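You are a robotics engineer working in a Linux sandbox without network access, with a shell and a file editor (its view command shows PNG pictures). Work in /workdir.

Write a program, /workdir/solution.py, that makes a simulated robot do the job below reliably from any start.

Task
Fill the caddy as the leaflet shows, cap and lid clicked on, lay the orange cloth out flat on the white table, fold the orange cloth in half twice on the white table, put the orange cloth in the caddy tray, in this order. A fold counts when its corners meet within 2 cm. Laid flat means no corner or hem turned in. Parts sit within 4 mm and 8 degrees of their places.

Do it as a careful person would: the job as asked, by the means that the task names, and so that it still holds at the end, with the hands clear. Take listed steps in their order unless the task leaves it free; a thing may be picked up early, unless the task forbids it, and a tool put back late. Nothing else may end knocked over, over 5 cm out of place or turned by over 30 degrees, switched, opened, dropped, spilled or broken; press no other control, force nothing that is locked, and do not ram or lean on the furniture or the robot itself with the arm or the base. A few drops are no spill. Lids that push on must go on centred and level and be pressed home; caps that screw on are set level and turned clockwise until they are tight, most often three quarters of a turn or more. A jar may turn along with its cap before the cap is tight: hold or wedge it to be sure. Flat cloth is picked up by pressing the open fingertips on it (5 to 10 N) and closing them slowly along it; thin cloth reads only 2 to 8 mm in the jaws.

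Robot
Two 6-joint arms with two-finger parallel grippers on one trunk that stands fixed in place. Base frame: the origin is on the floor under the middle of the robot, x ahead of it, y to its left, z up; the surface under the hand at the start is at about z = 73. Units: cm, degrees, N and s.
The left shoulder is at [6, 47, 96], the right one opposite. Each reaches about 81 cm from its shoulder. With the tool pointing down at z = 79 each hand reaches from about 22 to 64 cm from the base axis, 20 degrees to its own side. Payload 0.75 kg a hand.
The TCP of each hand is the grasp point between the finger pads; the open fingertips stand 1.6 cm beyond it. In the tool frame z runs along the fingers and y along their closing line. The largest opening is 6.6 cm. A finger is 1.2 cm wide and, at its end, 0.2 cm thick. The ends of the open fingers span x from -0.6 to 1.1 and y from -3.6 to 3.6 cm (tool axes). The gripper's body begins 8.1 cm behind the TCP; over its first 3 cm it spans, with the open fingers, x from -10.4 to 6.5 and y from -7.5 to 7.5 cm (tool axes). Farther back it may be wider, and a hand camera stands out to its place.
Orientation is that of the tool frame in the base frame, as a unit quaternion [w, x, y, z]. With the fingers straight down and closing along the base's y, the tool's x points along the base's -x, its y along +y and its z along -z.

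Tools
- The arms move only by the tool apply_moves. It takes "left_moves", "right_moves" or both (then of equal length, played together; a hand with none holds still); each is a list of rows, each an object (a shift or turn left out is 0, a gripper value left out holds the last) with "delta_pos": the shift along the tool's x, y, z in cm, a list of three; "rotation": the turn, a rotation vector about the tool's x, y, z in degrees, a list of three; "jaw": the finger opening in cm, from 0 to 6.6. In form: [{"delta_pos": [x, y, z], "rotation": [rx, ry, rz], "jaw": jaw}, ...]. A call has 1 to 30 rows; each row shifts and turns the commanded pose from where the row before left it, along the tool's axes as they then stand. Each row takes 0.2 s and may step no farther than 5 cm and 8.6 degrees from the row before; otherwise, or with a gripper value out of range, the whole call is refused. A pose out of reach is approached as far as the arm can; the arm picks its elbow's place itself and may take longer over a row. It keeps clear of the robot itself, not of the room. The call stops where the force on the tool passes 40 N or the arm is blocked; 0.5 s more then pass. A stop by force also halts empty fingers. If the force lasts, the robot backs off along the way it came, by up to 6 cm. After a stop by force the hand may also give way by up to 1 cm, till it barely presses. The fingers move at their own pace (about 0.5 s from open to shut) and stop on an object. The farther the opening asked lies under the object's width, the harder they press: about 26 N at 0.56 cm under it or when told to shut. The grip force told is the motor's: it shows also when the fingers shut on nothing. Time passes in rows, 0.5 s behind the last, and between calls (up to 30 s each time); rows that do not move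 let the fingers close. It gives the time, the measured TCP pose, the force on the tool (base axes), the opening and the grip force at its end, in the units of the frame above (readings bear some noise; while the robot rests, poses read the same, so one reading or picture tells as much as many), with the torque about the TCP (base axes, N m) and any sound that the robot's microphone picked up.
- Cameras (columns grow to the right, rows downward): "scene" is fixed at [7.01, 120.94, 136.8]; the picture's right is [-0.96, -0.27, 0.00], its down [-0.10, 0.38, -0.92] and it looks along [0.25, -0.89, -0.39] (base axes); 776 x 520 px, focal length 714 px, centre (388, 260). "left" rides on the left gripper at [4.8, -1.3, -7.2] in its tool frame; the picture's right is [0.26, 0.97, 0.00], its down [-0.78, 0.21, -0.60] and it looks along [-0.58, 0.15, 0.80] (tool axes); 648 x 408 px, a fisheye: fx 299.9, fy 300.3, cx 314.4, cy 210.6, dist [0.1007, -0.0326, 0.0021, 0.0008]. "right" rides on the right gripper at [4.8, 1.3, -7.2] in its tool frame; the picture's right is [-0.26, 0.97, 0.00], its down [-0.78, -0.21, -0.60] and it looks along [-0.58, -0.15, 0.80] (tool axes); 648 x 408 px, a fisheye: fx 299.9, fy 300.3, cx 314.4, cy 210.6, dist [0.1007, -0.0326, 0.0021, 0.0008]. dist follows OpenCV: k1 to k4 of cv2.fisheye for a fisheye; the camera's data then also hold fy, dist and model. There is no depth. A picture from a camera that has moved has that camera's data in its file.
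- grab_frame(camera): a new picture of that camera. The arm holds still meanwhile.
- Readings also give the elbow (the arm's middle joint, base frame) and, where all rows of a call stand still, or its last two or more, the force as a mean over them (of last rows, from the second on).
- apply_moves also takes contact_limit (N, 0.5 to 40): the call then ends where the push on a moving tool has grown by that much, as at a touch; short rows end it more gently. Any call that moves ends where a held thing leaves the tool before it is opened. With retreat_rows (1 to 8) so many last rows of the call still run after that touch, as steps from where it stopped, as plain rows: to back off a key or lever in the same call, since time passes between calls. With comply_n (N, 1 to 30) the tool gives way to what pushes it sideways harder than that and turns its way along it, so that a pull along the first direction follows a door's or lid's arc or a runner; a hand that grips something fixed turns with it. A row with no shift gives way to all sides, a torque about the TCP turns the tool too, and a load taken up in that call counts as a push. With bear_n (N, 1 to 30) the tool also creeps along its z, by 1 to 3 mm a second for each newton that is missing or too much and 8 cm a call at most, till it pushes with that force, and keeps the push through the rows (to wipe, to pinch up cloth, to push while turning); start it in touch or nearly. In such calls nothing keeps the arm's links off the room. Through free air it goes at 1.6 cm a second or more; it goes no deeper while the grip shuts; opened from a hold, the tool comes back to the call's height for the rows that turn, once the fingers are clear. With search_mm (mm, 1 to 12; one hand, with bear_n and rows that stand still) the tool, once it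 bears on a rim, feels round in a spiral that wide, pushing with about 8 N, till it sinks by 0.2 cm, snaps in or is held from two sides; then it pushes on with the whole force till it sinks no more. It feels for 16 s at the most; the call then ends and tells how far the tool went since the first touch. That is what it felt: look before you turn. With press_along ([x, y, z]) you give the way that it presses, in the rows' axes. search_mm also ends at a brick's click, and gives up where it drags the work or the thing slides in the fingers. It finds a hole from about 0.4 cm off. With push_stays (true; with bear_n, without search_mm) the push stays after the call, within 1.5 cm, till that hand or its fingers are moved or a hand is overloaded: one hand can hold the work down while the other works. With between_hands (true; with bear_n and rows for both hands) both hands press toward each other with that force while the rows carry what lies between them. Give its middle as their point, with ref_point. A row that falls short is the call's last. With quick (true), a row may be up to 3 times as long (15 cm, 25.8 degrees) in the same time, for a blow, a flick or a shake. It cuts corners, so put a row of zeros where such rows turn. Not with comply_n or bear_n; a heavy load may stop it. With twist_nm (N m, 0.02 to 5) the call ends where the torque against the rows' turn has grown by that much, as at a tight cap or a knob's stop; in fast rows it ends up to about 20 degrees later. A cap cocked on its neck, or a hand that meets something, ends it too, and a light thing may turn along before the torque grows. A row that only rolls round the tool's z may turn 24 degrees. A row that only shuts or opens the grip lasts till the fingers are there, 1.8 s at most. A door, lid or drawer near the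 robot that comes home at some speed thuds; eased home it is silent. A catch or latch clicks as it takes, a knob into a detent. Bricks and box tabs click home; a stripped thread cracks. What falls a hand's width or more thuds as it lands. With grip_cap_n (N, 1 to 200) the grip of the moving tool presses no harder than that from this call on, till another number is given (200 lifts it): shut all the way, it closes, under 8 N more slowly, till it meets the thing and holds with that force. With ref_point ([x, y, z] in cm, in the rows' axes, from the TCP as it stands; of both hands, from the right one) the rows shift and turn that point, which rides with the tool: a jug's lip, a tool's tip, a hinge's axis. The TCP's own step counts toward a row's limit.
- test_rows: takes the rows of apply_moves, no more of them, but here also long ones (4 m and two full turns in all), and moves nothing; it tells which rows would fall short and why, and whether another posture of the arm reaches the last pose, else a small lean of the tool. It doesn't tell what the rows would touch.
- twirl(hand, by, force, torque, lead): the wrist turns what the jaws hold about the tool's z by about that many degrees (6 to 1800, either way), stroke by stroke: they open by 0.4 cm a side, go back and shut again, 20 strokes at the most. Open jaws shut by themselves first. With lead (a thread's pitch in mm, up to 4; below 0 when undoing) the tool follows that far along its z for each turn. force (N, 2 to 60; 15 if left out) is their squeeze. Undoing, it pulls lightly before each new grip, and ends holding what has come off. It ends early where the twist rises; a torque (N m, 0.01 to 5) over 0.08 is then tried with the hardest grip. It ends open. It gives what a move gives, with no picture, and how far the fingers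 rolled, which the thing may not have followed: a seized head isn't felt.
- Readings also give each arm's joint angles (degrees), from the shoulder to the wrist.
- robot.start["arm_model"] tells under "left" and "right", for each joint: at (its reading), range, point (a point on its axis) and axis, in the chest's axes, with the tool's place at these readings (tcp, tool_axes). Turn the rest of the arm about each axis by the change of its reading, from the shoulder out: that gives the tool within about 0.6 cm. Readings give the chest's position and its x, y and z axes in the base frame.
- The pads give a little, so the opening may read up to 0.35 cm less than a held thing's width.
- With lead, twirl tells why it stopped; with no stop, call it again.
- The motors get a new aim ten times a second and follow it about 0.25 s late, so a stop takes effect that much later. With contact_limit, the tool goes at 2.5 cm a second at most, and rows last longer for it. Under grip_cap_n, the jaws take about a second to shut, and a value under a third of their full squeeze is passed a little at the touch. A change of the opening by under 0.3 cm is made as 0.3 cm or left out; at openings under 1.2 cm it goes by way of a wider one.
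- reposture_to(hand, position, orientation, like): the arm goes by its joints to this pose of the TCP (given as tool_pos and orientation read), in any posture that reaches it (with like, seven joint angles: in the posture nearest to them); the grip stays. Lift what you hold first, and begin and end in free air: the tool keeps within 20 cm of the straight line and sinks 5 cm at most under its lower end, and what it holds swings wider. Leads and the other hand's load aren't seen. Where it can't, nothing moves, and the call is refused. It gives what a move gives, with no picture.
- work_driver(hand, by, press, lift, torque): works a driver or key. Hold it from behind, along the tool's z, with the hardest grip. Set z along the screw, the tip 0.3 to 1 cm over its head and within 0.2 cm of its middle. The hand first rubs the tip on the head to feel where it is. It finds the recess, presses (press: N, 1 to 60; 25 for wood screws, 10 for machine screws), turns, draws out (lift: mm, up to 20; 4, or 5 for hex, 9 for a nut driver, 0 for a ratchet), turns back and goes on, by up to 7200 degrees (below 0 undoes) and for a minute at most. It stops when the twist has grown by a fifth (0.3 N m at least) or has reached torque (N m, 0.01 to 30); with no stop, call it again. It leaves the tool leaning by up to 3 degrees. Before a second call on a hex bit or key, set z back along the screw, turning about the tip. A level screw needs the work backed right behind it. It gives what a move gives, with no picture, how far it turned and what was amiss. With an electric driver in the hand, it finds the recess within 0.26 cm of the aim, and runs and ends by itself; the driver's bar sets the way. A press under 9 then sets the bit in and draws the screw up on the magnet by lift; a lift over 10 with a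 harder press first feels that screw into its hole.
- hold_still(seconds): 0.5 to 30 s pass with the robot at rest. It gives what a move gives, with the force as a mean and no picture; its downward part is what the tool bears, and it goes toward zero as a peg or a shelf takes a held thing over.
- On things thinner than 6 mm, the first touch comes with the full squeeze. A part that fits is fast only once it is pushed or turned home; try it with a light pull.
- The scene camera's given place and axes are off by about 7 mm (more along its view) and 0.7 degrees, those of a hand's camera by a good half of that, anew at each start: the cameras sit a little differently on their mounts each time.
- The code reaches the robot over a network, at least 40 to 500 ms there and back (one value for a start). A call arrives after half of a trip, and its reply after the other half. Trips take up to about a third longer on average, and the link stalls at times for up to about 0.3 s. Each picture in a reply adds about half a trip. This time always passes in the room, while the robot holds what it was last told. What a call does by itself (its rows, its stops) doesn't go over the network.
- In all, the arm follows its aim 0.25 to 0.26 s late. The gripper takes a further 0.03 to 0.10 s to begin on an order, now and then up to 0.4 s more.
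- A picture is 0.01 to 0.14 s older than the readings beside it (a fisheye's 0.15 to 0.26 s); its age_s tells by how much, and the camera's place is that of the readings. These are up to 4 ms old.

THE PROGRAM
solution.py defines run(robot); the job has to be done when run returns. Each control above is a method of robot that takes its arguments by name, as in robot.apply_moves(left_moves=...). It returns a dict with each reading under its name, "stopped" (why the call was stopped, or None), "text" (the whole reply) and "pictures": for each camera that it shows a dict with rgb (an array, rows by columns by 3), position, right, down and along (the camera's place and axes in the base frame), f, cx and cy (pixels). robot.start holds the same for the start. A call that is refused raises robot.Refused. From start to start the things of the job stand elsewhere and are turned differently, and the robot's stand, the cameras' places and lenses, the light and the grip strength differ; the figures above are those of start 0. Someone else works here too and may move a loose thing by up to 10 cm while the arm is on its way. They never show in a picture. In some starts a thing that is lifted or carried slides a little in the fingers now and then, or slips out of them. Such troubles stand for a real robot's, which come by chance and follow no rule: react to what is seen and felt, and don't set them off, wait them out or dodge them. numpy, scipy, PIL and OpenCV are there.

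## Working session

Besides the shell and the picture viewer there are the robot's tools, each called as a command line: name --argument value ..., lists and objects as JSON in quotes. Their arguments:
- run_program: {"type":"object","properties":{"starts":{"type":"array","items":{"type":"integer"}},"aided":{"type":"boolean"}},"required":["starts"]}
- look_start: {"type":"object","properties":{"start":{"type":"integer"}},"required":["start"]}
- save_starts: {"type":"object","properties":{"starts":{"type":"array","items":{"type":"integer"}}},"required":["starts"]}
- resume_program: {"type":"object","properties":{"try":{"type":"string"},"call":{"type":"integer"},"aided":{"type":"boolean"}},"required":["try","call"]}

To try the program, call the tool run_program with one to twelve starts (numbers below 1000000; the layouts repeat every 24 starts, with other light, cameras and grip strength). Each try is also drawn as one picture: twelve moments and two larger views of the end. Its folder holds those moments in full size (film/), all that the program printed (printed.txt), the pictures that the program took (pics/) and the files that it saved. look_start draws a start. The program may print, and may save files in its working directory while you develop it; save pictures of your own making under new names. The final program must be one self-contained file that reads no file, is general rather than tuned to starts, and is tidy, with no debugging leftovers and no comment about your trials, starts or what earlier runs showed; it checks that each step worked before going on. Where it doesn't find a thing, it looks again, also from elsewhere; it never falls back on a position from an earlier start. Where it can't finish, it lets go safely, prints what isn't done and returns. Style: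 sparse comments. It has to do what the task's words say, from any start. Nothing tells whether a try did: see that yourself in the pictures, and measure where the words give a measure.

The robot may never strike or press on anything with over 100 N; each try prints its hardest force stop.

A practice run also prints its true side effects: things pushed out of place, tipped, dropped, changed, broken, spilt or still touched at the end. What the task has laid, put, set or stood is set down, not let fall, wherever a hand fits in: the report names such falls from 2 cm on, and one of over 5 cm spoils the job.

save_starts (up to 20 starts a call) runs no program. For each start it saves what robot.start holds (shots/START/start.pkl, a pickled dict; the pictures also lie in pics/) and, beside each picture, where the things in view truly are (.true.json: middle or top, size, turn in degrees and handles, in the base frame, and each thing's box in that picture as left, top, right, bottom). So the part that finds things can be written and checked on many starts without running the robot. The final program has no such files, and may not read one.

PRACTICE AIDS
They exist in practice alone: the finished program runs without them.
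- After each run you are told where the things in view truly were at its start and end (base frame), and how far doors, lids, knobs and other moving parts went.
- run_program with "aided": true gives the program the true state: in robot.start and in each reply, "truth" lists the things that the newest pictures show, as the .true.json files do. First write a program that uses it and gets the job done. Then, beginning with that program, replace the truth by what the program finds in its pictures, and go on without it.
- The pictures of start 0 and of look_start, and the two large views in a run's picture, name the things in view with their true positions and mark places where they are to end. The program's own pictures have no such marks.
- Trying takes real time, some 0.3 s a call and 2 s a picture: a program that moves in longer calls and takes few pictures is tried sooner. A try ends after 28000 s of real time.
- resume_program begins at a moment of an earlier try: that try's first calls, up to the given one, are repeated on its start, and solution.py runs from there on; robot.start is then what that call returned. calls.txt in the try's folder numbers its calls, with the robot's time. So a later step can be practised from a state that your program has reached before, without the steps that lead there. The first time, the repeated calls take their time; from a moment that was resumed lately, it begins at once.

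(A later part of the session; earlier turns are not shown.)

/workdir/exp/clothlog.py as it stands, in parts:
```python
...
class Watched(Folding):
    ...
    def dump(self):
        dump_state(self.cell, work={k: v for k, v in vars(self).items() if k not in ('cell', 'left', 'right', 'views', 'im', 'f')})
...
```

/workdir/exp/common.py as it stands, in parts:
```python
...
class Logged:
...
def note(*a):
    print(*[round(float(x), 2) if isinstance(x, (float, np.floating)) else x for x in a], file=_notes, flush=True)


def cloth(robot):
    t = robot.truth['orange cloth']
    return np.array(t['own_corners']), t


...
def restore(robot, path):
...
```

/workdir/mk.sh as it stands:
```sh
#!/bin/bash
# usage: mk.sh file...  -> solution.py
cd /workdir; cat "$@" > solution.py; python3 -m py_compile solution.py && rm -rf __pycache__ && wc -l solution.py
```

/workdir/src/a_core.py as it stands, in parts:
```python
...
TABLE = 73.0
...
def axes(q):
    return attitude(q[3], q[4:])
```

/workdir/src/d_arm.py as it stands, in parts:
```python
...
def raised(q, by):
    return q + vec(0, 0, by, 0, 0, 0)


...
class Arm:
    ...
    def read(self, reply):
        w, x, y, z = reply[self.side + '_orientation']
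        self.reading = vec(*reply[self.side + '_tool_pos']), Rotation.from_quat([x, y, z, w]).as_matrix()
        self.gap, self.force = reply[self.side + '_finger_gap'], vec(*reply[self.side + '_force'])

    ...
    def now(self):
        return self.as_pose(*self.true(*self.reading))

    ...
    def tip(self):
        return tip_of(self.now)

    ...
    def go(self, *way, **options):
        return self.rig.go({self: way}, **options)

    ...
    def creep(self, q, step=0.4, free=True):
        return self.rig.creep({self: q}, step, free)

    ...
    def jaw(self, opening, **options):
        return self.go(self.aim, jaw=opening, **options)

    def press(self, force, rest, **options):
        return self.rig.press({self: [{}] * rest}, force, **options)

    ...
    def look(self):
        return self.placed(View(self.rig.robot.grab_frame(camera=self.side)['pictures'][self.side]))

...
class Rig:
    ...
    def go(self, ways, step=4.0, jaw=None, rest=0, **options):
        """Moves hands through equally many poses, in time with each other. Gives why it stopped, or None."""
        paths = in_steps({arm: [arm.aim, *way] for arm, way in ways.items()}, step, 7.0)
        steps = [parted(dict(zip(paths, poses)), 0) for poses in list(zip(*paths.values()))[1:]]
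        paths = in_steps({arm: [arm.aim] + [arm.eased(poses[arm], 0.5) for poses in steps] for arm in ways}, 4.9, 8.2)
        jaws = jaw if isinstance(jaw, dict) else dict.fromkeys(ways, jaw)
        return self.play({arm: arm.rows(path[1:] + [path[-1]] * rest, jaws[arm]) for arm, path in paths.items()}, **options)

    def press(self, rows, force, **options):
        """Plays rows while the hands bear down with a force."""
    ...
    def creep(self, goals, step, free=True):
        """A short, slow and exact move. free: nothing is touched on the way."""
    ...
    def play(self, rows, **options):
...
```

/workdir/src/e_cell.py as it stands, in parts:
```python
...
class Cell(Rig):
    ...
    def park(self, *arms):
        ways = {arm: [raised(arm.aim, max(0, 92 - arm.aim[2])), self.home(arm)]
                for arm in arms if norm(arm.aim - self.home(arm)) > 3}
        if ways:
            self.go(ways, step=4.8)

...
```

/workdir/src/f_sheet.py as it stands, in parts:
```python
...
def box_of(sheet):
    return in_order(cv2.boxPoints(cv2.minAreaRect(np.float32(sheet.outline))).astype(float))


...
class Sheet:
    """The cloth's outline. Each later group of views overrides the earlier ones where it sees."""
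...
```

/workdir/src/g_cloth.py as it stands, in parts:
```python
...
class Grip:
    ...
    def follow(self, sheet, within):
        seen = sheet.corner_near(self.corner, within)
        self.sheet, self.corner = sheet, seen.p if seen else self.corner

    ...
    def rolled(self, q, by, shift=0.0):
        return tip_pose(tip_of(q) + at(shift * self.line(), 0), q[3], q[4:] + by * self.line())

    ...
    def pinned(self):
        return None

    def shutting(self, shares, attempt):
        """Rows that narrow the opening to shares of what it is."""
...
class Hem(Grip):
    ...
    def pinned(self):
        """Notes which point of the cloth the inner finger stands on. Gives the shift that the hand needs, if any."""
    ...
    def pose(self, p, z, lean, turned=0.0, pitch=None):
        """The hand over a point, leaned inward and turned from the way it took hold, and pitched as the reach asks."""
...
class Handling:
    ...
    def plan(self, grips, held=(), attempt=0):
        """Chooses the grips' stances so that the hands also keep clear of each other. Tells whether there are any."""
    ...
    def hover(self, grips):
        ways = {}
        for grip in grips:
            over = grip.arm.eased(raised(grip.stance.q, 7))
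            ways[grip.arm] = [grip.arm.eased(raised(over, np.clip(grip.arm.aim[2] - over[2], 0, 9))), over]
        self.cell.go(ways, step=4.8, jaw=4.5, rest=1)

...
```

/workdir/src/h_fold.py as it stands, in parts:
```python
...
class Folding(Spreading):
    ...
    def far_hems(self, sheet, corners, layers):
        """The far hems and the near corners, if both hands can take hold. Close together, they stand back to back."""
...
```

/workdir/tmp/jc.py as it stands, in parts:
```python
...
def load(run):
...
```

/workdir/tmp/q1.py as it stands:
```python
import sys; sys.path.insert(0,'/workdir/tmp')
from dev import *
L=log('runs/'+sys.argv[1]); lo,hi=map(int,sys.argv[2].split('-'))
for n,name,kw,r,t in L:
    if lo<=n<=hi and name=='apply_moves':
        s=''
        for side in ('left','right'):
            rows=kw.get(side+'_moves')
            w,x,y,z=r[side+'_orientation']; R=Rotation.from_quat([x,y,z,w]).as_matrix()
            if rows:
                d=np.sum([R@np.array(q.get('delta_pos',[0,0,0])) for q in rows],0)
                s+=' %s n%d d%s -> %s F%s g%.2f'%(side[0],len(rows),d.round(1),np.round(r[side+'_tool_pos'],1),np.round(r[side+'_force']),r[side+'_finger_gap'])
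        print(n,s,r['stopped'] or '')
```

```bash
cd /workdir; cat tmp/mr.py; cat src/d_arm.py
```

```text
import sys; sys.path.insert(0,'/workdir/tmp')
from dev import *
# usage: mr.py cols scale crop|- run:n,lo-hi  (pictures by logged call number)
cols,sc,crop=int(sys.argv[1]),float(sys.argv[2]),sys.argv[3]; ims=[]
for a in sys.argv[4:]:
    run,ns=a.split(':'); d='runs/'+run
    G=[e for e in log(d) if e[1]=='grab_frame']
    files=sorted([f for f in glob.glob(d+'/pics/*.png') if not os.path.basename(f).startswith('000')],key=lambda f:int(os.path.basename(f).split('_')[0]))
    files=files[len(files)-len(G):]; calls=[e[0] for e in G]
    for n in ns.split(','):
        if '-' in n: lo,hi=map(int,n.split('-')); ks=[k for k,c in enumerate(calls) if lo<=c<=hi]
        else: ks=[int(np.argmin([abs(c-int(n)) for c in calls]))]
        for k in ks:
            im=cv2.imread(files[k])
            if 'scene' in files[k]: im=cv2.resize(im[100:406,150:636],(648,408))
            if crop!='-':
                x0,y0,x1,y1=map(int,crop.split(',')); im=im[y0:y1,x0:x1]
            im=np.ascontiguousarray(np.clip((im/255.)**0.85*262,0,255).astype(np.uint8)); cv2.putText(im,run.split('start')[-1]+':'+str(calls[k])+files[k].split('_')[-1][0],(5,20),0,.7,(0,160,0),2); ims.append(im)
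mont(ims,'tmp/m.png',cols,sc)


# ---------------------------------------------------------------- the arms

def raised(q, by):
    return q + vec(0, 0, by, 0, 0, 0)


def tip_of(q):
    return q[:3] + axes(q) @ PAD


def tip_pose(p, yaw, tilt=(0, 0)):
    return pose(p - attitude(yaw, tilt) @ PAD, yaw, tilt)


def clearance(q, gap, balls):
    """Least distance from the hand at a pose to balls (x, y, z, radius), or to each of several sets of them."""
    x, y, z = np.moveaxis((balls[..., :3] - q[:3]) @ axes(q), -1, 0)
    y, back = np.abs(y), np.clip(PAD[2] - z, 0, 7)

    def box(x0, x1, y0, y1, end):
        return np.linalg.norm([np.maximum(np.maximum(x0 - x, x - x1), 0), np.maximum(np.maximum(y0 - y, y - y1), 0),
                               np.maximum(z - end, 0)], axis=0)

    fingers = box(-0.16 - 0.4 * back, 0.83 + 0.31 * back, gap / 2, gap / 2 + 0.25 + 0.41 * back, PAD[2])
    body = [box(-3.5, 3.5, 0, 7.5, -8), box(-10.4, 0, 0, 3.2, -8), box(-12, 0, 0, 3.2, -9), box(0, 6.5, 0, 3.2, -6.3)]
    return (np.minimum.reduce([fingers, *body]) - balls[..., 3]).min(-1)


def sunk(balls, *depths):
    """Balls as a hand meets them from several heights."""
    return np.vstack([balls - (0, 0, depth, 0) for depth in depths])


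def hand_balls(q):
    balls = np.array([(0, 0, -1, 2.8), (0, 0, -5.5, 4), (0, 5, -10, 3), (0, -5, -10, 3), (-8.8, 0, -11.8, 3.3),
                      (4, 0, -9, 2.8), (0, 0, -12, 4.5), (0, 0, -19, 4.5)])
    return np.column_stack([q[:3] + balls[:, :3] @ axes(q).T, balls[:, 3]])


def parted(poses, room):
    """The poses of both hands, leaned apart about their fingertips as far as is needed to leave room between them."""
    if len(poses) < 2:
        return poses
    a, b = poses.values()
    inward = unit((b - a)[:2])
    for lean in range(0, 32, 2):
        pair = [tip_pose(tip_of(q), q[3], q[4:] + way * lean * inward) for q, way in ((a, 1), (b, -1))]
        if clearance(pair[0], 1, hand_balls(pair[1])) > room:
            break
    return dict(zip(poses, pair))


class Arm:
    """One arm. Poses are true ones: the readings, corrected for the offsets of the joints."""
    PLAY = vec(0.28, 0.8, 0.4, 0.22, 0.17, 0.4)  # degrees by which friction lets each joint trail its command
    SAG = vec(0, -0.4, 0, 0, 0, 0)

    def __init__(self, rig, side):
        self.rig, self.side, self.sign = rig, side, 1 if side == 'left' else -1
        self.shoulder = vec(*rig.robot.start['arm_model'][side]['point'][1]) + rig.robot.start['chest position']
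        self.mount = Mount(side)
        self.offsets, self.sag = np.zeros(6), self.SAG
        self.read(rig.robot.start)
        self.sync()

    def read(self, reply):
        w, x, y, z = reply[self.side + '_orientation']
        self.reading = vec(*reply[self.side + '_tool_pos']), Rotation.from_quat([x, y, z, w]).as_matrix()
        self.gap, self.force = reply[self.side + '_finger_gap'], vec(*reply[self.side + '_force'])

    def sync(self):
        self.command = self.reading

    def bound_drift(self):
        """In free air the command lies no farther from the reading than load and friction can hold the arm."""
        lag = self.joints_to(*self.command)
        excess = self.levers(*self.reading) @ (lag - np.clip(lag, self.SAG - self.PLAY - 0.9, self.SAG + self.PLAY + 0.9))
        self.command = self.command[0] - excess[:3], turn(-excess[3:]) @ self.command[1]
        self.sag = np.clip(np.clip(self.SAG, lag - self.PLAY, lag + self.PLAY), -1.1, 1.1)

    def links(self, p, R):
        """Wrist and elbow from the shoulder, and the axes of the six joints, with the tool at a pose."""
        wrist = p - HAND * R[:, 2] - self.shoulder
        out, side = unit(wrist[:2]), unit(vec(-wrist[1], wrist[0], 0))
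        bent = math.degrees(math.acos(min(1.0, norm(wrist) / (UPPER_ARM + FOREARM))))
        r, z = UPPER_ARM * toward(heading((norm(wrist[:2]), wrist[2])) + bent)
        forearm = unit(wrist - at(r * out, z))
        return wrist, at(r * out, z), np.array([UP, side, side, forearm, unit(np.cross(forearm, R[:, 2])), R[:, 2]])

    def levers(self, p, R):
        """The shift and the turn of the tool for a degree of each joint."""
        wrist, elbow, joints = self.links(p, R)
        arms = p - self.shoulder - np.array([0 * wrist, 0 * wrist, elbow, wrist, wrist, wrist])
        return np.hstack([np.radians(np.cross(joints, arms)), joints]).T

    def true(self, p, R):
        error = self.levers(p, R) @ self.offsets
        return p + error[:3], turn(error[3:]) @ R

    def told(self, q, rounds=3):
        """What the robot reads when the hand is truly at a pose."""
        goal = p, R = q[:3], axes(q)
        for _ in range(rounds):
            error = self.levers(p, R) @ self.offsets
            p, R = goal[0] - error[:3], turn(-error[3:]) @ goal[1]
        return p, R

    def as_pose(self, p, R):
        yaw, tilt = angles_of(R)
        return pose(p, self.yaw_at(p, yaw), tilt)

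    @property
    def now(self):
        return self.as_pose(*self.true(*self.reading))

    @property
    def aim(self):
        return self.as_pose(*self.true(*self.command))

    @property
    def tip(self):
        return tip_of(self.now)

    def azimuth(self, p):
        return heading(p[:2] - self.shoulder[:2])

    def yaw_at(self, p, yaw):
        return self.azimuth(p) + wrap(yaw - self.azimuth(p))

    def spare(self, q):
        """By about how many cm a pose lies within reach and within the wrist's ranges."""
        p, R = self.told(q, 1)
        wrist, _, (_, side, _, forearm, hinge, along) = self.links(p, R)
        bend, roll = (math.degrees(math.acos(np.clip(c, -1, 1))) for c in (forearm @ along, hinge @ side))
        yaw = q[3] - self.azimuth(q)
        spin = yaw + wrap(heading((hinge @ R[:, 1], -hinge @ R[:, 0])) - yaw)
        r, z = norm(wrist[:2]), wrist[2]
        outer = UPPER_ARM + FOREARM - norm(wrist)
        if heading((r, z)) < LOWEST_RISE and r > UPPER_ARM:
            outer = FOREARM - norm(vec(r, z) - UPPER_ARM * toward(LOWEST_RISE))
        return min(outer, norm(wrist) - 16, (bend - 15) / 5, (124 - bend) / 3, (140 - roll) / 8, (172 - abs(spin)) / 5)

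    def eased(self, q, spare=1.0, most=70):
        """The pose, leaned outward about the fingertips as far as is needed to reach it."""
        tip, best = tip_of(q), (self.spare(q), q)
        for lean in np.arange(1.5, min(most, 38 + 3 * (tip[2] - TABLE)) - norm(q[4:]), 1.5):
            if best[0] >= spare:
                break
            leaned = tip_pose(tip, q[3], q[4:] + lean * toward(self.azimuth(tip)))
            best = max(best, (self.spare(leaned), leaned), key=lambda option: option[0])
        return best[1]

    def tip_at(self, p, yaw=None, tilt=(0, 0)):
        return self.eased(tip_pose(p, self.azimuth(p) if yaw is None else self.yaw_at(p, yaw), tilt))

    def viewing(self, target, height, yaw, tilt=(0, 0)):
        """A pose that shows the target just short of the gap between the fingers, the camera so far above it."""
        R = attitude(yaw, tilt)
        ray = R @ self.mount.R @ vec(0, -0.25, 1)
        return pose(target + ray * height / ray[2] - R @ self.mount.p, yaw, tilt)

    def rows(self, poses, jaw=None):
        rows = []
        for q in poses:
            (p0, R0), (p, R) = self.command, self.told(q)
            shift, spin = capped((p - p0) @ R0, 4.98), capped(turn_of(R0.T @ R), 8.55)
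            row = {'delta_pos': shift.tolist(), 'rotation': spin.tolist()}
            rows.append(row if jaw is None else dict(row, jaw=float(jaw)))
            self.command = p0 + R0 @ shift, R0 @ turn(spin)
        return rows

    def go(self, *way, **options):
        return self.rig.go({self: way}, **options)

    def fly(self, *way, **options):
        """A long move through free air; by the joints if the wrist cannot follow the straight way."""
        stopped = self.go(*way, step=4.8, rest=1, **options)
        if stopped == 'out of reach':
            p, R = self.told(raised(way[-1], max(0, TABLE + 22 - way[-1][2])))
            try:
                self.read(self.rig.robot.reposture_to(hand=self.side, position=p.tolist(), like=[0, 20, 0, 80, 0, 80, 0],
                                                      orientation=np.roll(Rotation.from_matrix(R).as_quat(), 1).tolist()))
            except self.rig.robot.Refused:
                return stopped
            self.sync()
            stopped = self.go(way[-1], rest=1, **options)
        self.bound_drift()
        return stopped

    def joints_to(self, p, R):
        return np.linalg.solve(self.levers(*self.reading), np.r_[p - self.reading[0], turn_of(R @ self.reading[1].T)])

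    def led(self, q):
        """The way to a near pose, each joint given the lead that its friction and its load take up."""
        wanted = self.joints_to(*self.told(q))
        lead = self.levers(*self.reading) @ (self.sag + self.PLAY * np.clip(wanted / 0.1, -1, 1))
        return [self.as_pose(end[:3] + lead[:3], turn(lead[3:]) @ axes(end)) for end in (self.now, q)]

    def learn_sag(self, before):
        moved, lag = -self.joints_to(*before), self.joints_to(*self.command)
        sag = self.sag + np.where(np.abs(moved) > 0.3, 0.6, 0) * (lag - self.PLAY * np.sign(moved) - self.sag)
        self.sag = np.clip(np.clip(sag, lag - self.PLAY, lag + self.PLAY), -1.1, 1.1)

    def creep(self, q, step=0.4, free=True):
        return self.rig.creep({self: q}, step, free)

    def settle(self, q, within, tries=3):
        for _ in range(tries):
            self.creep(q, max(0.3, norm(q[:3] - self.now[:3]) / 4))
            miss = tip_of(q) - self.tip
            if norm(miss[:2]) < within and abs(miss[2]) < 0.25:
                return

    def note_settle(self, *a):
        pass

    def jaw(self, opening, **options):
        return self.go(self.aim, jaw=opening, **options)

    def press(self, force, rest, **options):
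        return self.rig.press({self: [{}] * rest}, force, **options)

    def unload(self):
        """Ends a push: the stop at a touch makes the robot take the measured pose as its command."""
        self.rig.play({self: [{'delta_pos': (-0.3 * UP @ self.command[1]).tolist()}] * 8}, contact_limit=0.5)
        self.sync()

    def look(self):
        return self.placed(View(self.rig.robot.grab_frame(camera=self.side)['pictures'][self.side]))

    def placed(self, view):
        if self.mount.share < 0.85 and self.gap > 6:
            self.mount.measure(view, self.gap)
        view.arm, view.reading, view.whole = self, self.reading, view.clear
        view.clear = view.clear & ~self.mount.fingers(view, self.gap)
        return self.reckon(view)

    def reckon(self, view, error=np.zeros(6)):
        """Sets a view's pose by the readings that it was taken at."""
        p, R = self.true(*view.reading)
        R = turn(error[3:]) @ R
        view.R, view.p = R @ self.mount.R, p + error[:3] + R @ self.mount.p
        return view

    def error_in(self, view):
        """By how much the readings miss a view that was placed by the caddy."""
        R = view.R @ self.mount.R.T
        return np.r_[view.p - R @ self.mount.p - view.reading[0], turn_of(R @ view.reading[1].T)]


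def in_steps(paths, cm, degrees):
    fine = {arm: path[:1] for arm, path in paths.items()}
    for goals in list(zip(*paths.values()))[1:]:
        spans = [goal - fine[arm][-1] for arm, goal in zip(paths, goals)]
        n = max(1, *(math.ceil(max(norm(s[:3]) / cm, norm(s[3:]) / degrees)) for s in spans))
        for arm, span in zip(paths, spans):
            fine[arm] += [fine[arm][-1] + span * k / n for k in range(1, n + 1)]
    return fine


class Rig:
    def __init__(self, robot):
        self.robot = robot
        self.left, self.right = Arm(self, 'left'), Arm(self, 'right')
        self.arms = (self.left, self.right)
        self.heard, self.clicked = '', False

    def go(self, ways, step=4.0, jaw=None, rest=0, **options):
        """Moves hands through equally many poses, in time with each other. Gives why it stopped, or None."""
        paths = in_steps({arm: [arm.aim, *way] for arm, way in ways.items()}, step, 7.0)
        steps = [parted(dict(zip(paths, poses)), 0) for poses in list(zip(*paths.values()))[1:]]
        paths = in_steps({arm: [arm.aim] + [arm.eased(poses[arm], 0.5) for poses in steps] for arm in ways}, 4.9, 8.2)
        jaws = jaw if isinstance(jaw, dict) else dict.fromkeys(ways, jaw)
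        return self.play({arm: arm.rows(path[1:] + [path[-1]] * rest, jaws[arm]) for arm, path in paths.items()}, **options)

    def press(self, rows, force, **options):
        """Plays rows while the hands bear down with a force."""
        along = unit(sum(-axes(arm.aim)[2] for arm in rows))
        stopped = self.play(rows, bear_n=force, press_along=along.tolist(), **options)
        for arm in () if stopped else rows:
            p, R = arm.command
            arm.command = p + R @ along * ((arm.reading[0] - p) @ R @ along + 0.2 + force / 15), R
        return stopped

    def creep(self, goals, step, free=True):
        """A short, slow and exact move. free: nothing is touched on the way."""
        before = {arm: arm.reading for arm in goals}
        stopped = self.go({arm: arm.led(q) for arm, q in goals.items()}, step=step)
        for arm, q in goals.items():
            if free and not stopped:
                arm.learn_sag(before[arm])
            arm.note_settle(tip_of(q) - arm.tip)
        return stopped

    def play(self, rows, **options):
        self.heard = ''
        for k in range(0, max(map(len, rows.values())), 30):
            reply = self.robot.apply_moves(**{arm.side + '_moves': r[k:k + 30] for arm, r in rows.items()}, **options)
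            self.heard += reply['text']
            self.clicked |= any(word in str(reply.get('heard')) for word in ('snap', 'click'))
            stopped = reply['stopped'] or ('out of reach' if 'out of reach' in reply['text'] else None)
            for arm in self.arms:
                arm.read(reply)
                if arm in rows and stopped:
                    arm.sync()
            if stopped:
                return stopped
        return None
```

```bash
cd /workdir; python tmp/mr.py 4 0.72 - 042_start110:262-266,585-589 042_start103:292-296 042_start104:386-390,573-577 042_start102:307-311
```

```text
(no output)
```

View /workdir/tmp/m.png

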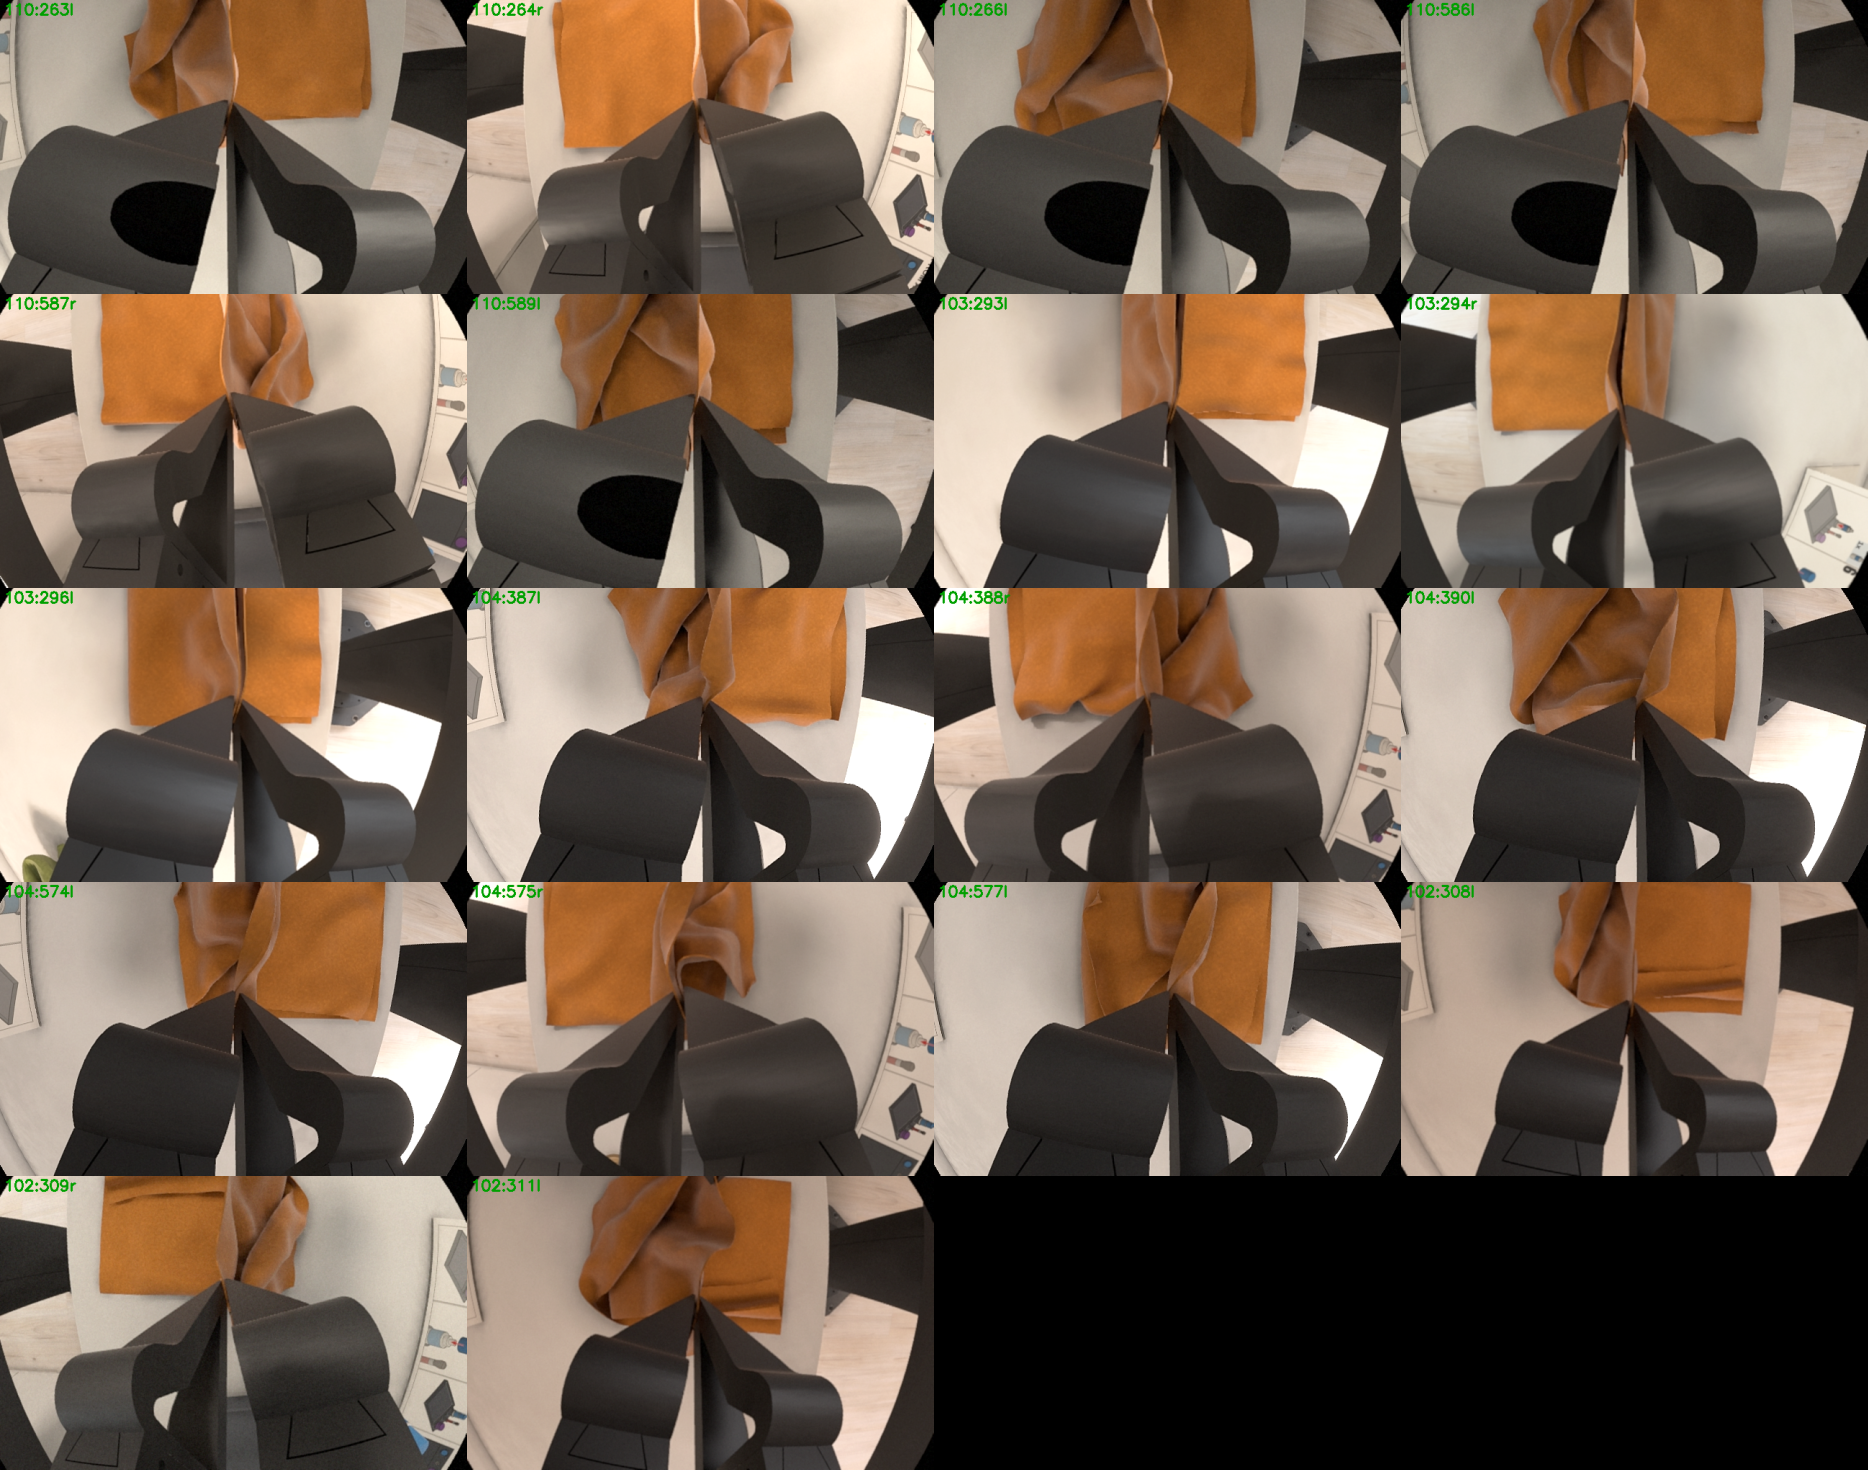

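```bash
cd /workdir; cp -r src src_bak14; cat > exp/m1.py <<'EOF'


import json
def variant():
    L = json.load(open('/workdir/tmp/variants.json')); v = L.pop(0); json.dump(L, open('/workdir/tmp/variants.json', 'w')); return v


def trial(w, hem, V):
    c, arm = w.cell, hem.arm
    hem.MARGIN = V.get('margin', 1.0); hem.FORCE = V.get('F', 14); hem.wanted = (V.get('inset', 2.8), V.get('depth', 2.3))
    base = hem.roll
    hem.roll = lambda gap, attempt: V['lean'] if 'lean' in V else base(gap, 0) + V.get('roll', 0)
    hem.pull = lambda opening: opening * V.get('pull', 0.72) + V.get('drag', 0)
    hem.stance = None
    assert w.plan([hem])
    w.hover([hem]); hem.follow(Sheet(*w.views, [arm.look()], level=TABLE + 0.3), 3.0); assert w.plan([hem])
    q = hem.stance.q
    c.go({arm: [raised(q, 3.2)]}, jaw=hem.stance.opening); c.creep({arm: raised(q, 0.9)}, 0.7, False)
    arm.press(hem.FORCE, rest=4); hem.pinned()
    T = lambda: cloth(c.robot)[0].ravel()
    note(c.robot.n, 'pinned depth', hem.depth, 'inset', hem.inset, 'margin', hem.margin_note, 'tip', arm.tip, arm.now[3:], T())
    if V.get('drag'):
        d = V['drag']; c.press({arm: arm.rows([hem.rolled(arm.aim, 0, d * s) for s in (.25, .5, .75, 1, 1)])}, hem.FORCE); arm.look()
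        note(c.robot.n, 'dragged', arm.tip, T())
    hem.pull = lambda opening: opening * V.get('pull', 0.72)
    shares = np.r_[np.linspace(1, 0, int(arm.gap / V.get('step', 0.45)) + 2)[1:], 0, 0]
    rows = hem.shutting(shares, 0); n = len(rows) - 2; end = arm.command
    for part in ((rows[:n // 2], rows[n // 2:n * 3 // 4], rows[n * 3 // 4:]) if V.get('chunks') else [rows]):
        st = c.play({arm: part}, bear_n=hem.FORCE, press_along=(-axes(arm.aim)[2]).tolist()); arm.look()
        note(c.robot.n, 'gap', arm.gap, st, arm.tip, arm.now[3:], T())
    p, R = end if not st else arm.command; along = -axes(arm.now)[2]
    arm.command = p + R @ along * ((arm.reading[0] - p) @ R @ along + 0.2 + hem.FORCE / 15), R
    if st: arm.jaw(0, rest=1)
    p0 = arm.tip[:2]
    for ahead, z in V.get('way', ((0, 3), (2, 5.5), (6, 9.5))):
        arm.go(hem.pose(p0 + ahead * hem.inward, z, -8), step=2.2, rest=1); arm.look()
        note(c.robot.n, 'up', z, arm.gap, arm.tip, T())


def run(robot):
    robot = Logged(robot)
    import traceback
    try:
        V = variant(); note('VARIANT', V)
        c, st = restore(robot, '/workdir/runs/042_start110/state250.pkl')
        for a in c.arms: a.read(robot.start) if a.side + '_tool_pos' in robot.start else None
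        w = Watched(c); vars(w).update(st['work']); w.CAP = 1e9; w.k = 0
        w.views = [[c.right.look()]]; sheet = Sheet(*w.views)
        hems, targets = w.far_hems(sheet, box_of(sheet), 2)
        c.park(c.right)
        trial(w, hems[0], V)
    except Exception:
        note(traceback.format_exc())
EOF
cat > tmp/variants.json <<'EOF'
[{"chunks":1},{"chunks":1,"roll":5},{"chunks":1,"depth":3.6,"pull":0.5},{"chunks":1,"drag":1.5,"pull":0.5,"margin":1.5}]
EOF
./mk.sh src/[a-i]_*.py exp/common.py exp/clothlog.py exp/m1.py; sed -n 248,252p runs/042_start110/calls.txt | cut -c1-200; cat exp/k2.py | head -30
```

```text
2302 solution.py
248 435.2 s apply_moves
249 438.9 s apply_moves
250 438.9 s grab_frame
251 445.8 s apply_moves
252 446.8 s apply_moves


def resumed(robot, path):
    c, st = restore(robot, path)
    w = Watched(c); vars(w).update(st['work']); w.im = None
    return c, w


def run(robot):
    robot = Logged(robot)
    try:
        c, w = resumed(robot, '/workdir/runs/038_start0/state093.pkl'); w.PICS = ('down', 'released', 'wiped'); w.folding = 1
        sheet = w.tidied(w.survey())
        w.turn_over(*w.first_fold(sheet))
        sheet = w.survey(); note('FOLD1', spread_of(robot)[:2])
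        if w.folded(sheet, SIDE):
            w.second_fold(sheet)
            sheet = w.survey(); note('FOLD2', spread_of(robot))
            w.folded(sheet, SIDE / 2)
            w.stow(sheet)
            c.right.go(c.right.viewing(c.caddy.origin, 30, 0), jaw=6.6, rest=1); c.right.look()
            note('END', c.caddy.local(cloth(robot)[0]).ravel(), spread_of(robot))
    except Exception:
        import traceback; note(traceback.format_exc())
```

resume_program --try "042_start110" --call 250 --aided true

```text
start 110: the program ran to its end; ended at 464 s after 20 calls; force stops 0; side effects: screen cloth is still touched; picture: runs/043_start110/film.png
truly, at the start (base frame, cm): screen spray middle [31.9, -19.6, 77.8], turned -31.0 degrees; dust brush middle [31.0, -25.7, 79.1], turned -80.0 degrees; putty tin middle [28.5, -33.4, 74.8], turned 37.0 degrees; spray cap middle [34.3, -1.8, 74.5], turned -115.0 degrees; putty lid middle [29.2, -9.1, 73.6], turned 106.0 degrees; orange cloth middle [47.6, -1.9, 74.8], its own corners [[37.0, 0.9, 73.5], [41.5, -3.6, 73.1], [55.2, -8.8, 73.1], [48.1, 4.7, 74.6]], 24% lying open; white table top [56.8, 28.0, 73.0], turned -90.0 degrees; caddy tray top [45.3, -25.0, 73.6], turned -90.0 degrees; brush stand middle [31.0, -25.7, 74.2], turned -80.0 degrees; cleaning caddy middle [48.2, -25.0, 74.8], turned -90.0 degrees
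truly, at the end (base frame, cm): screen spray middle [57.5, -18.7, 78.4], turned -114.0 degrees; dust brush middle [57.7, -24.7, 79.1], turned -85.0 degrees; putty tin middle [57.7, -30.5, 75.4], turned -64.0 degrees; spray cap middle [57.5, -18.7, 82.3], turned -118.0 degrees; putty lid middle [57.7, -30.5, 77.1], turned 47.0 degrees; orange cloth middle [40.5, 2.8, 74.1], its own corners [[46.5, 7.4, 81.6], [28.0, 8.7, 73.3], [27.2, 7.9, 73.5], [53.9, 9.4, 73.9]], 48% lying open; white table top [56.8, 28.0, 73.0], turned -90.0 degrees; caddy tray top [45.3, -24.8, 73.6], turned -90.0 degrees; brush stand middle [31.1, -25.8, 74.2], turned -80.0 degrees; leaflet middle [75.6, -4.4, 86.3], turned -88.0 degrees; cleaning caddy middle [48.2, -24.8, 74.8], turned -90.0 degrees; green t-shirt middle [50.2, 49.1, 76.5], its own corners (two of the hem, then the upper outer ends) [[52.6, 43.1, 73.1], [47.9, 48.2, 73.1], [51.2, 59.9, 73.1], [54.1, 51.6, 73.1]], the middle of its top edge [52.4, 50.7, 80.7], 17% lying open
```

```bash
cd /workdir; ls -d runs/04[3-9]*; cat runs/043*/notes.txt
```

```text
runs/043_start110
VARIANT {'chunks': 1}
258 pinned depth 2.17 inset 2.91 margin 1.15 tip [50.73  6.75 72.88] [97.08 -2.2  -8.66] [51.8  8.9 73.2 25.   7.1 73.3 24.1  6.2 73.5 51.   9.6 73.3]
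260 gap 1.57 None [50.95  6.61 72.87] [ 97.41  -4.4  -10.58] [52.3  8.8 73.4 26.   7.7 73.3 25.3  6.9 73.5 51.9  9.  74.1]
261 STOP stopped in row 2 (left hand): the held thing left the tool; the commanded pose is now the 
262 gap 0.83 stopped in row 2 (left hand): the held thing left the tool; the commanded pose is now the measured one [50.54  6.41 72.95] [ 97.49  -5.28 -10.85] [51.5  8.  74.1 26.1  7.7 73.3 25.3  6.9 73.5 51.4  8.9 73.4]
264 gap 0.23 None [50.93  5.86 72.91] [ 97.74  -4.27 -12.35] [51.3  7.5 74.2 26.2  7.8 73.3 25.5  7.  73.5 52.3  8.3 73.2]
266 up 3 0.23 [52.83  6.35 73.82] [52.8  8.  75.  28.   8.7 73.3 27.2  7.9 73.5 53.9  9.3 73.9]
268 up 5.5 0.23 [50.75  6.06 76.38] [50.7  7.8 77.6 28.   8.7 73.3 27.2  7.9 73.5 53.9  9.3 73.9]
270 up 9.5 0.23 [46.66  5.53 80.42] [46.5  7.4 81.6 28.   8.7 73.3 27.2  7.9 73.5 53.9  9.4 73.9]
```

```bash
cd /workdir; python tmp/mr.py 4 1.3 150,20,500,300 043_start110:0-30; python tmp/q1.py 043_start110 5-20 | cut -c1-220
```

```text
Traceback (most recent call last):
  File "/workdir/tmp/mr.py", line 19, in <module>
    mont(ims,'tmp/m.png',cols,sc)
    ~~~~^^^^^^^^^^^^^^^^^^^^^^^^^
  File "/workdir/tmp/mont.py", line 5, in mont
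    h=max(i.shape[0] for i in ims);w=max(i.shape[1] for i in ims)
ValueError: max() iterable argument is empty
```

View /workdir/tmp/m.png

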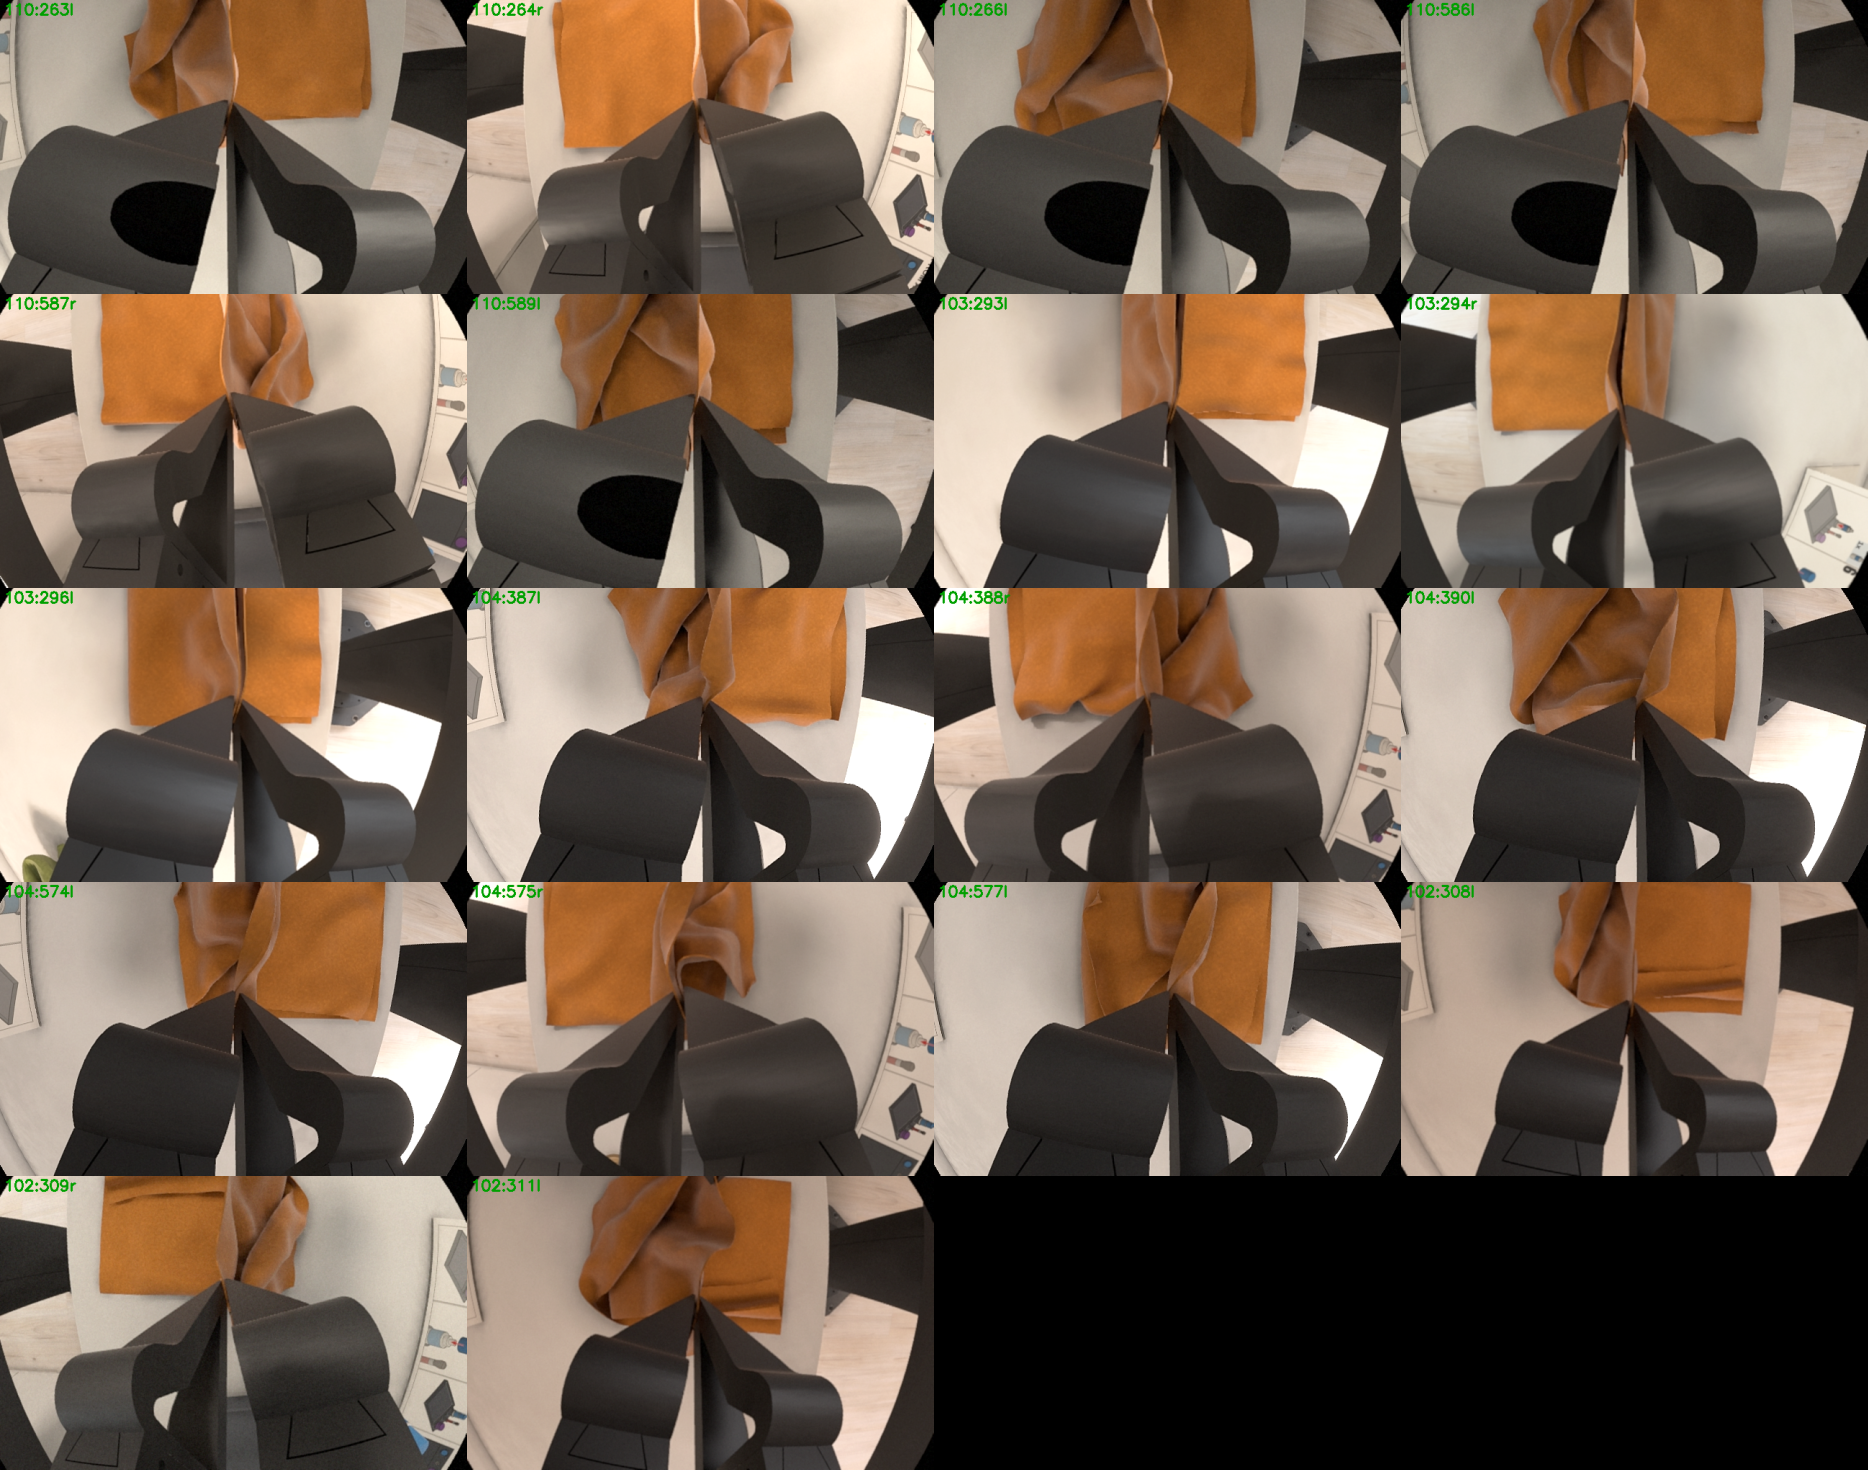

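```bash
cd /workdir; python tmp/mr.py 4 1.3 150,20,500,300 043_start110:254-272; python tmp/q1.py 043_start110 255-266 | cut -c1-220; cat tmp/q1.py
```

```text
255  l n1 d[-0.7 -0.5 -3.9] -> [50.8  7.  77.6] F[-5.  5.  1.] g3.59 
256  l n4 d[-0.2 -0.2 -1.9] -> [50.8  6.9 75.5] F[-6.  4.  1.] g3.59 
257  l n4 d[0. 0. 0.] -> [51.2  6.7 75. ] F[-10.  10.  15.] g3.46 
259  l n4 d[-1.1 -0.2  0. ] -> [51.5  6.6 75. ] F[-0.  5. 11.] g1.57 
261  l n2 d[-0.6 -0.1 -0. ] -> [51.2  6.4 75.1] F[-4.  2.  1.] g0.83 stopped in row 2 (left hand): the held thing left the tool; the commanded pose is now the measured one
263  l n4 d[-0.6 -0.1 -0. ] -> [51.6  6.  75.1] F[-6.  5. 13.] g0.23 
265  l n4 d[ 1.4 -0.   4.2] -> [52.8  6.5 75.9] F[ 6. -5. -4.] g0.23 
import sys; sys.path.insert(0,'/workdir/tmp')
from dev import *
L=log('runs/'+sys.argv[1]); lo,hi=map(int,sys.argv[2].split('-'))
for n,name,kw,r,t in L:
    if lo<=n<=hi and name=='apply_moves':
        s=''
        for side in ('left','right'):
            rows=kw.get(side+'_moves')
            w,x,y,z=r[side+'_orientation']; R=Rotation.from_quat([x,y,z,w]).as_matrix()
            if rows:
                d=np.sum([R@np.array(q.get('delta_pos',[0,0,0])) for q in rows],0)
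                s+=' %s n%d d%s -> %s F%s g%.2f'%(side[0],len(rows),d.round(1),np.round(r[side+'_tool_pos'],1),np.round(r[side+'_force']),r[side+'_finger_gap'])
        print(n,s,r['stopped'] or '')
```

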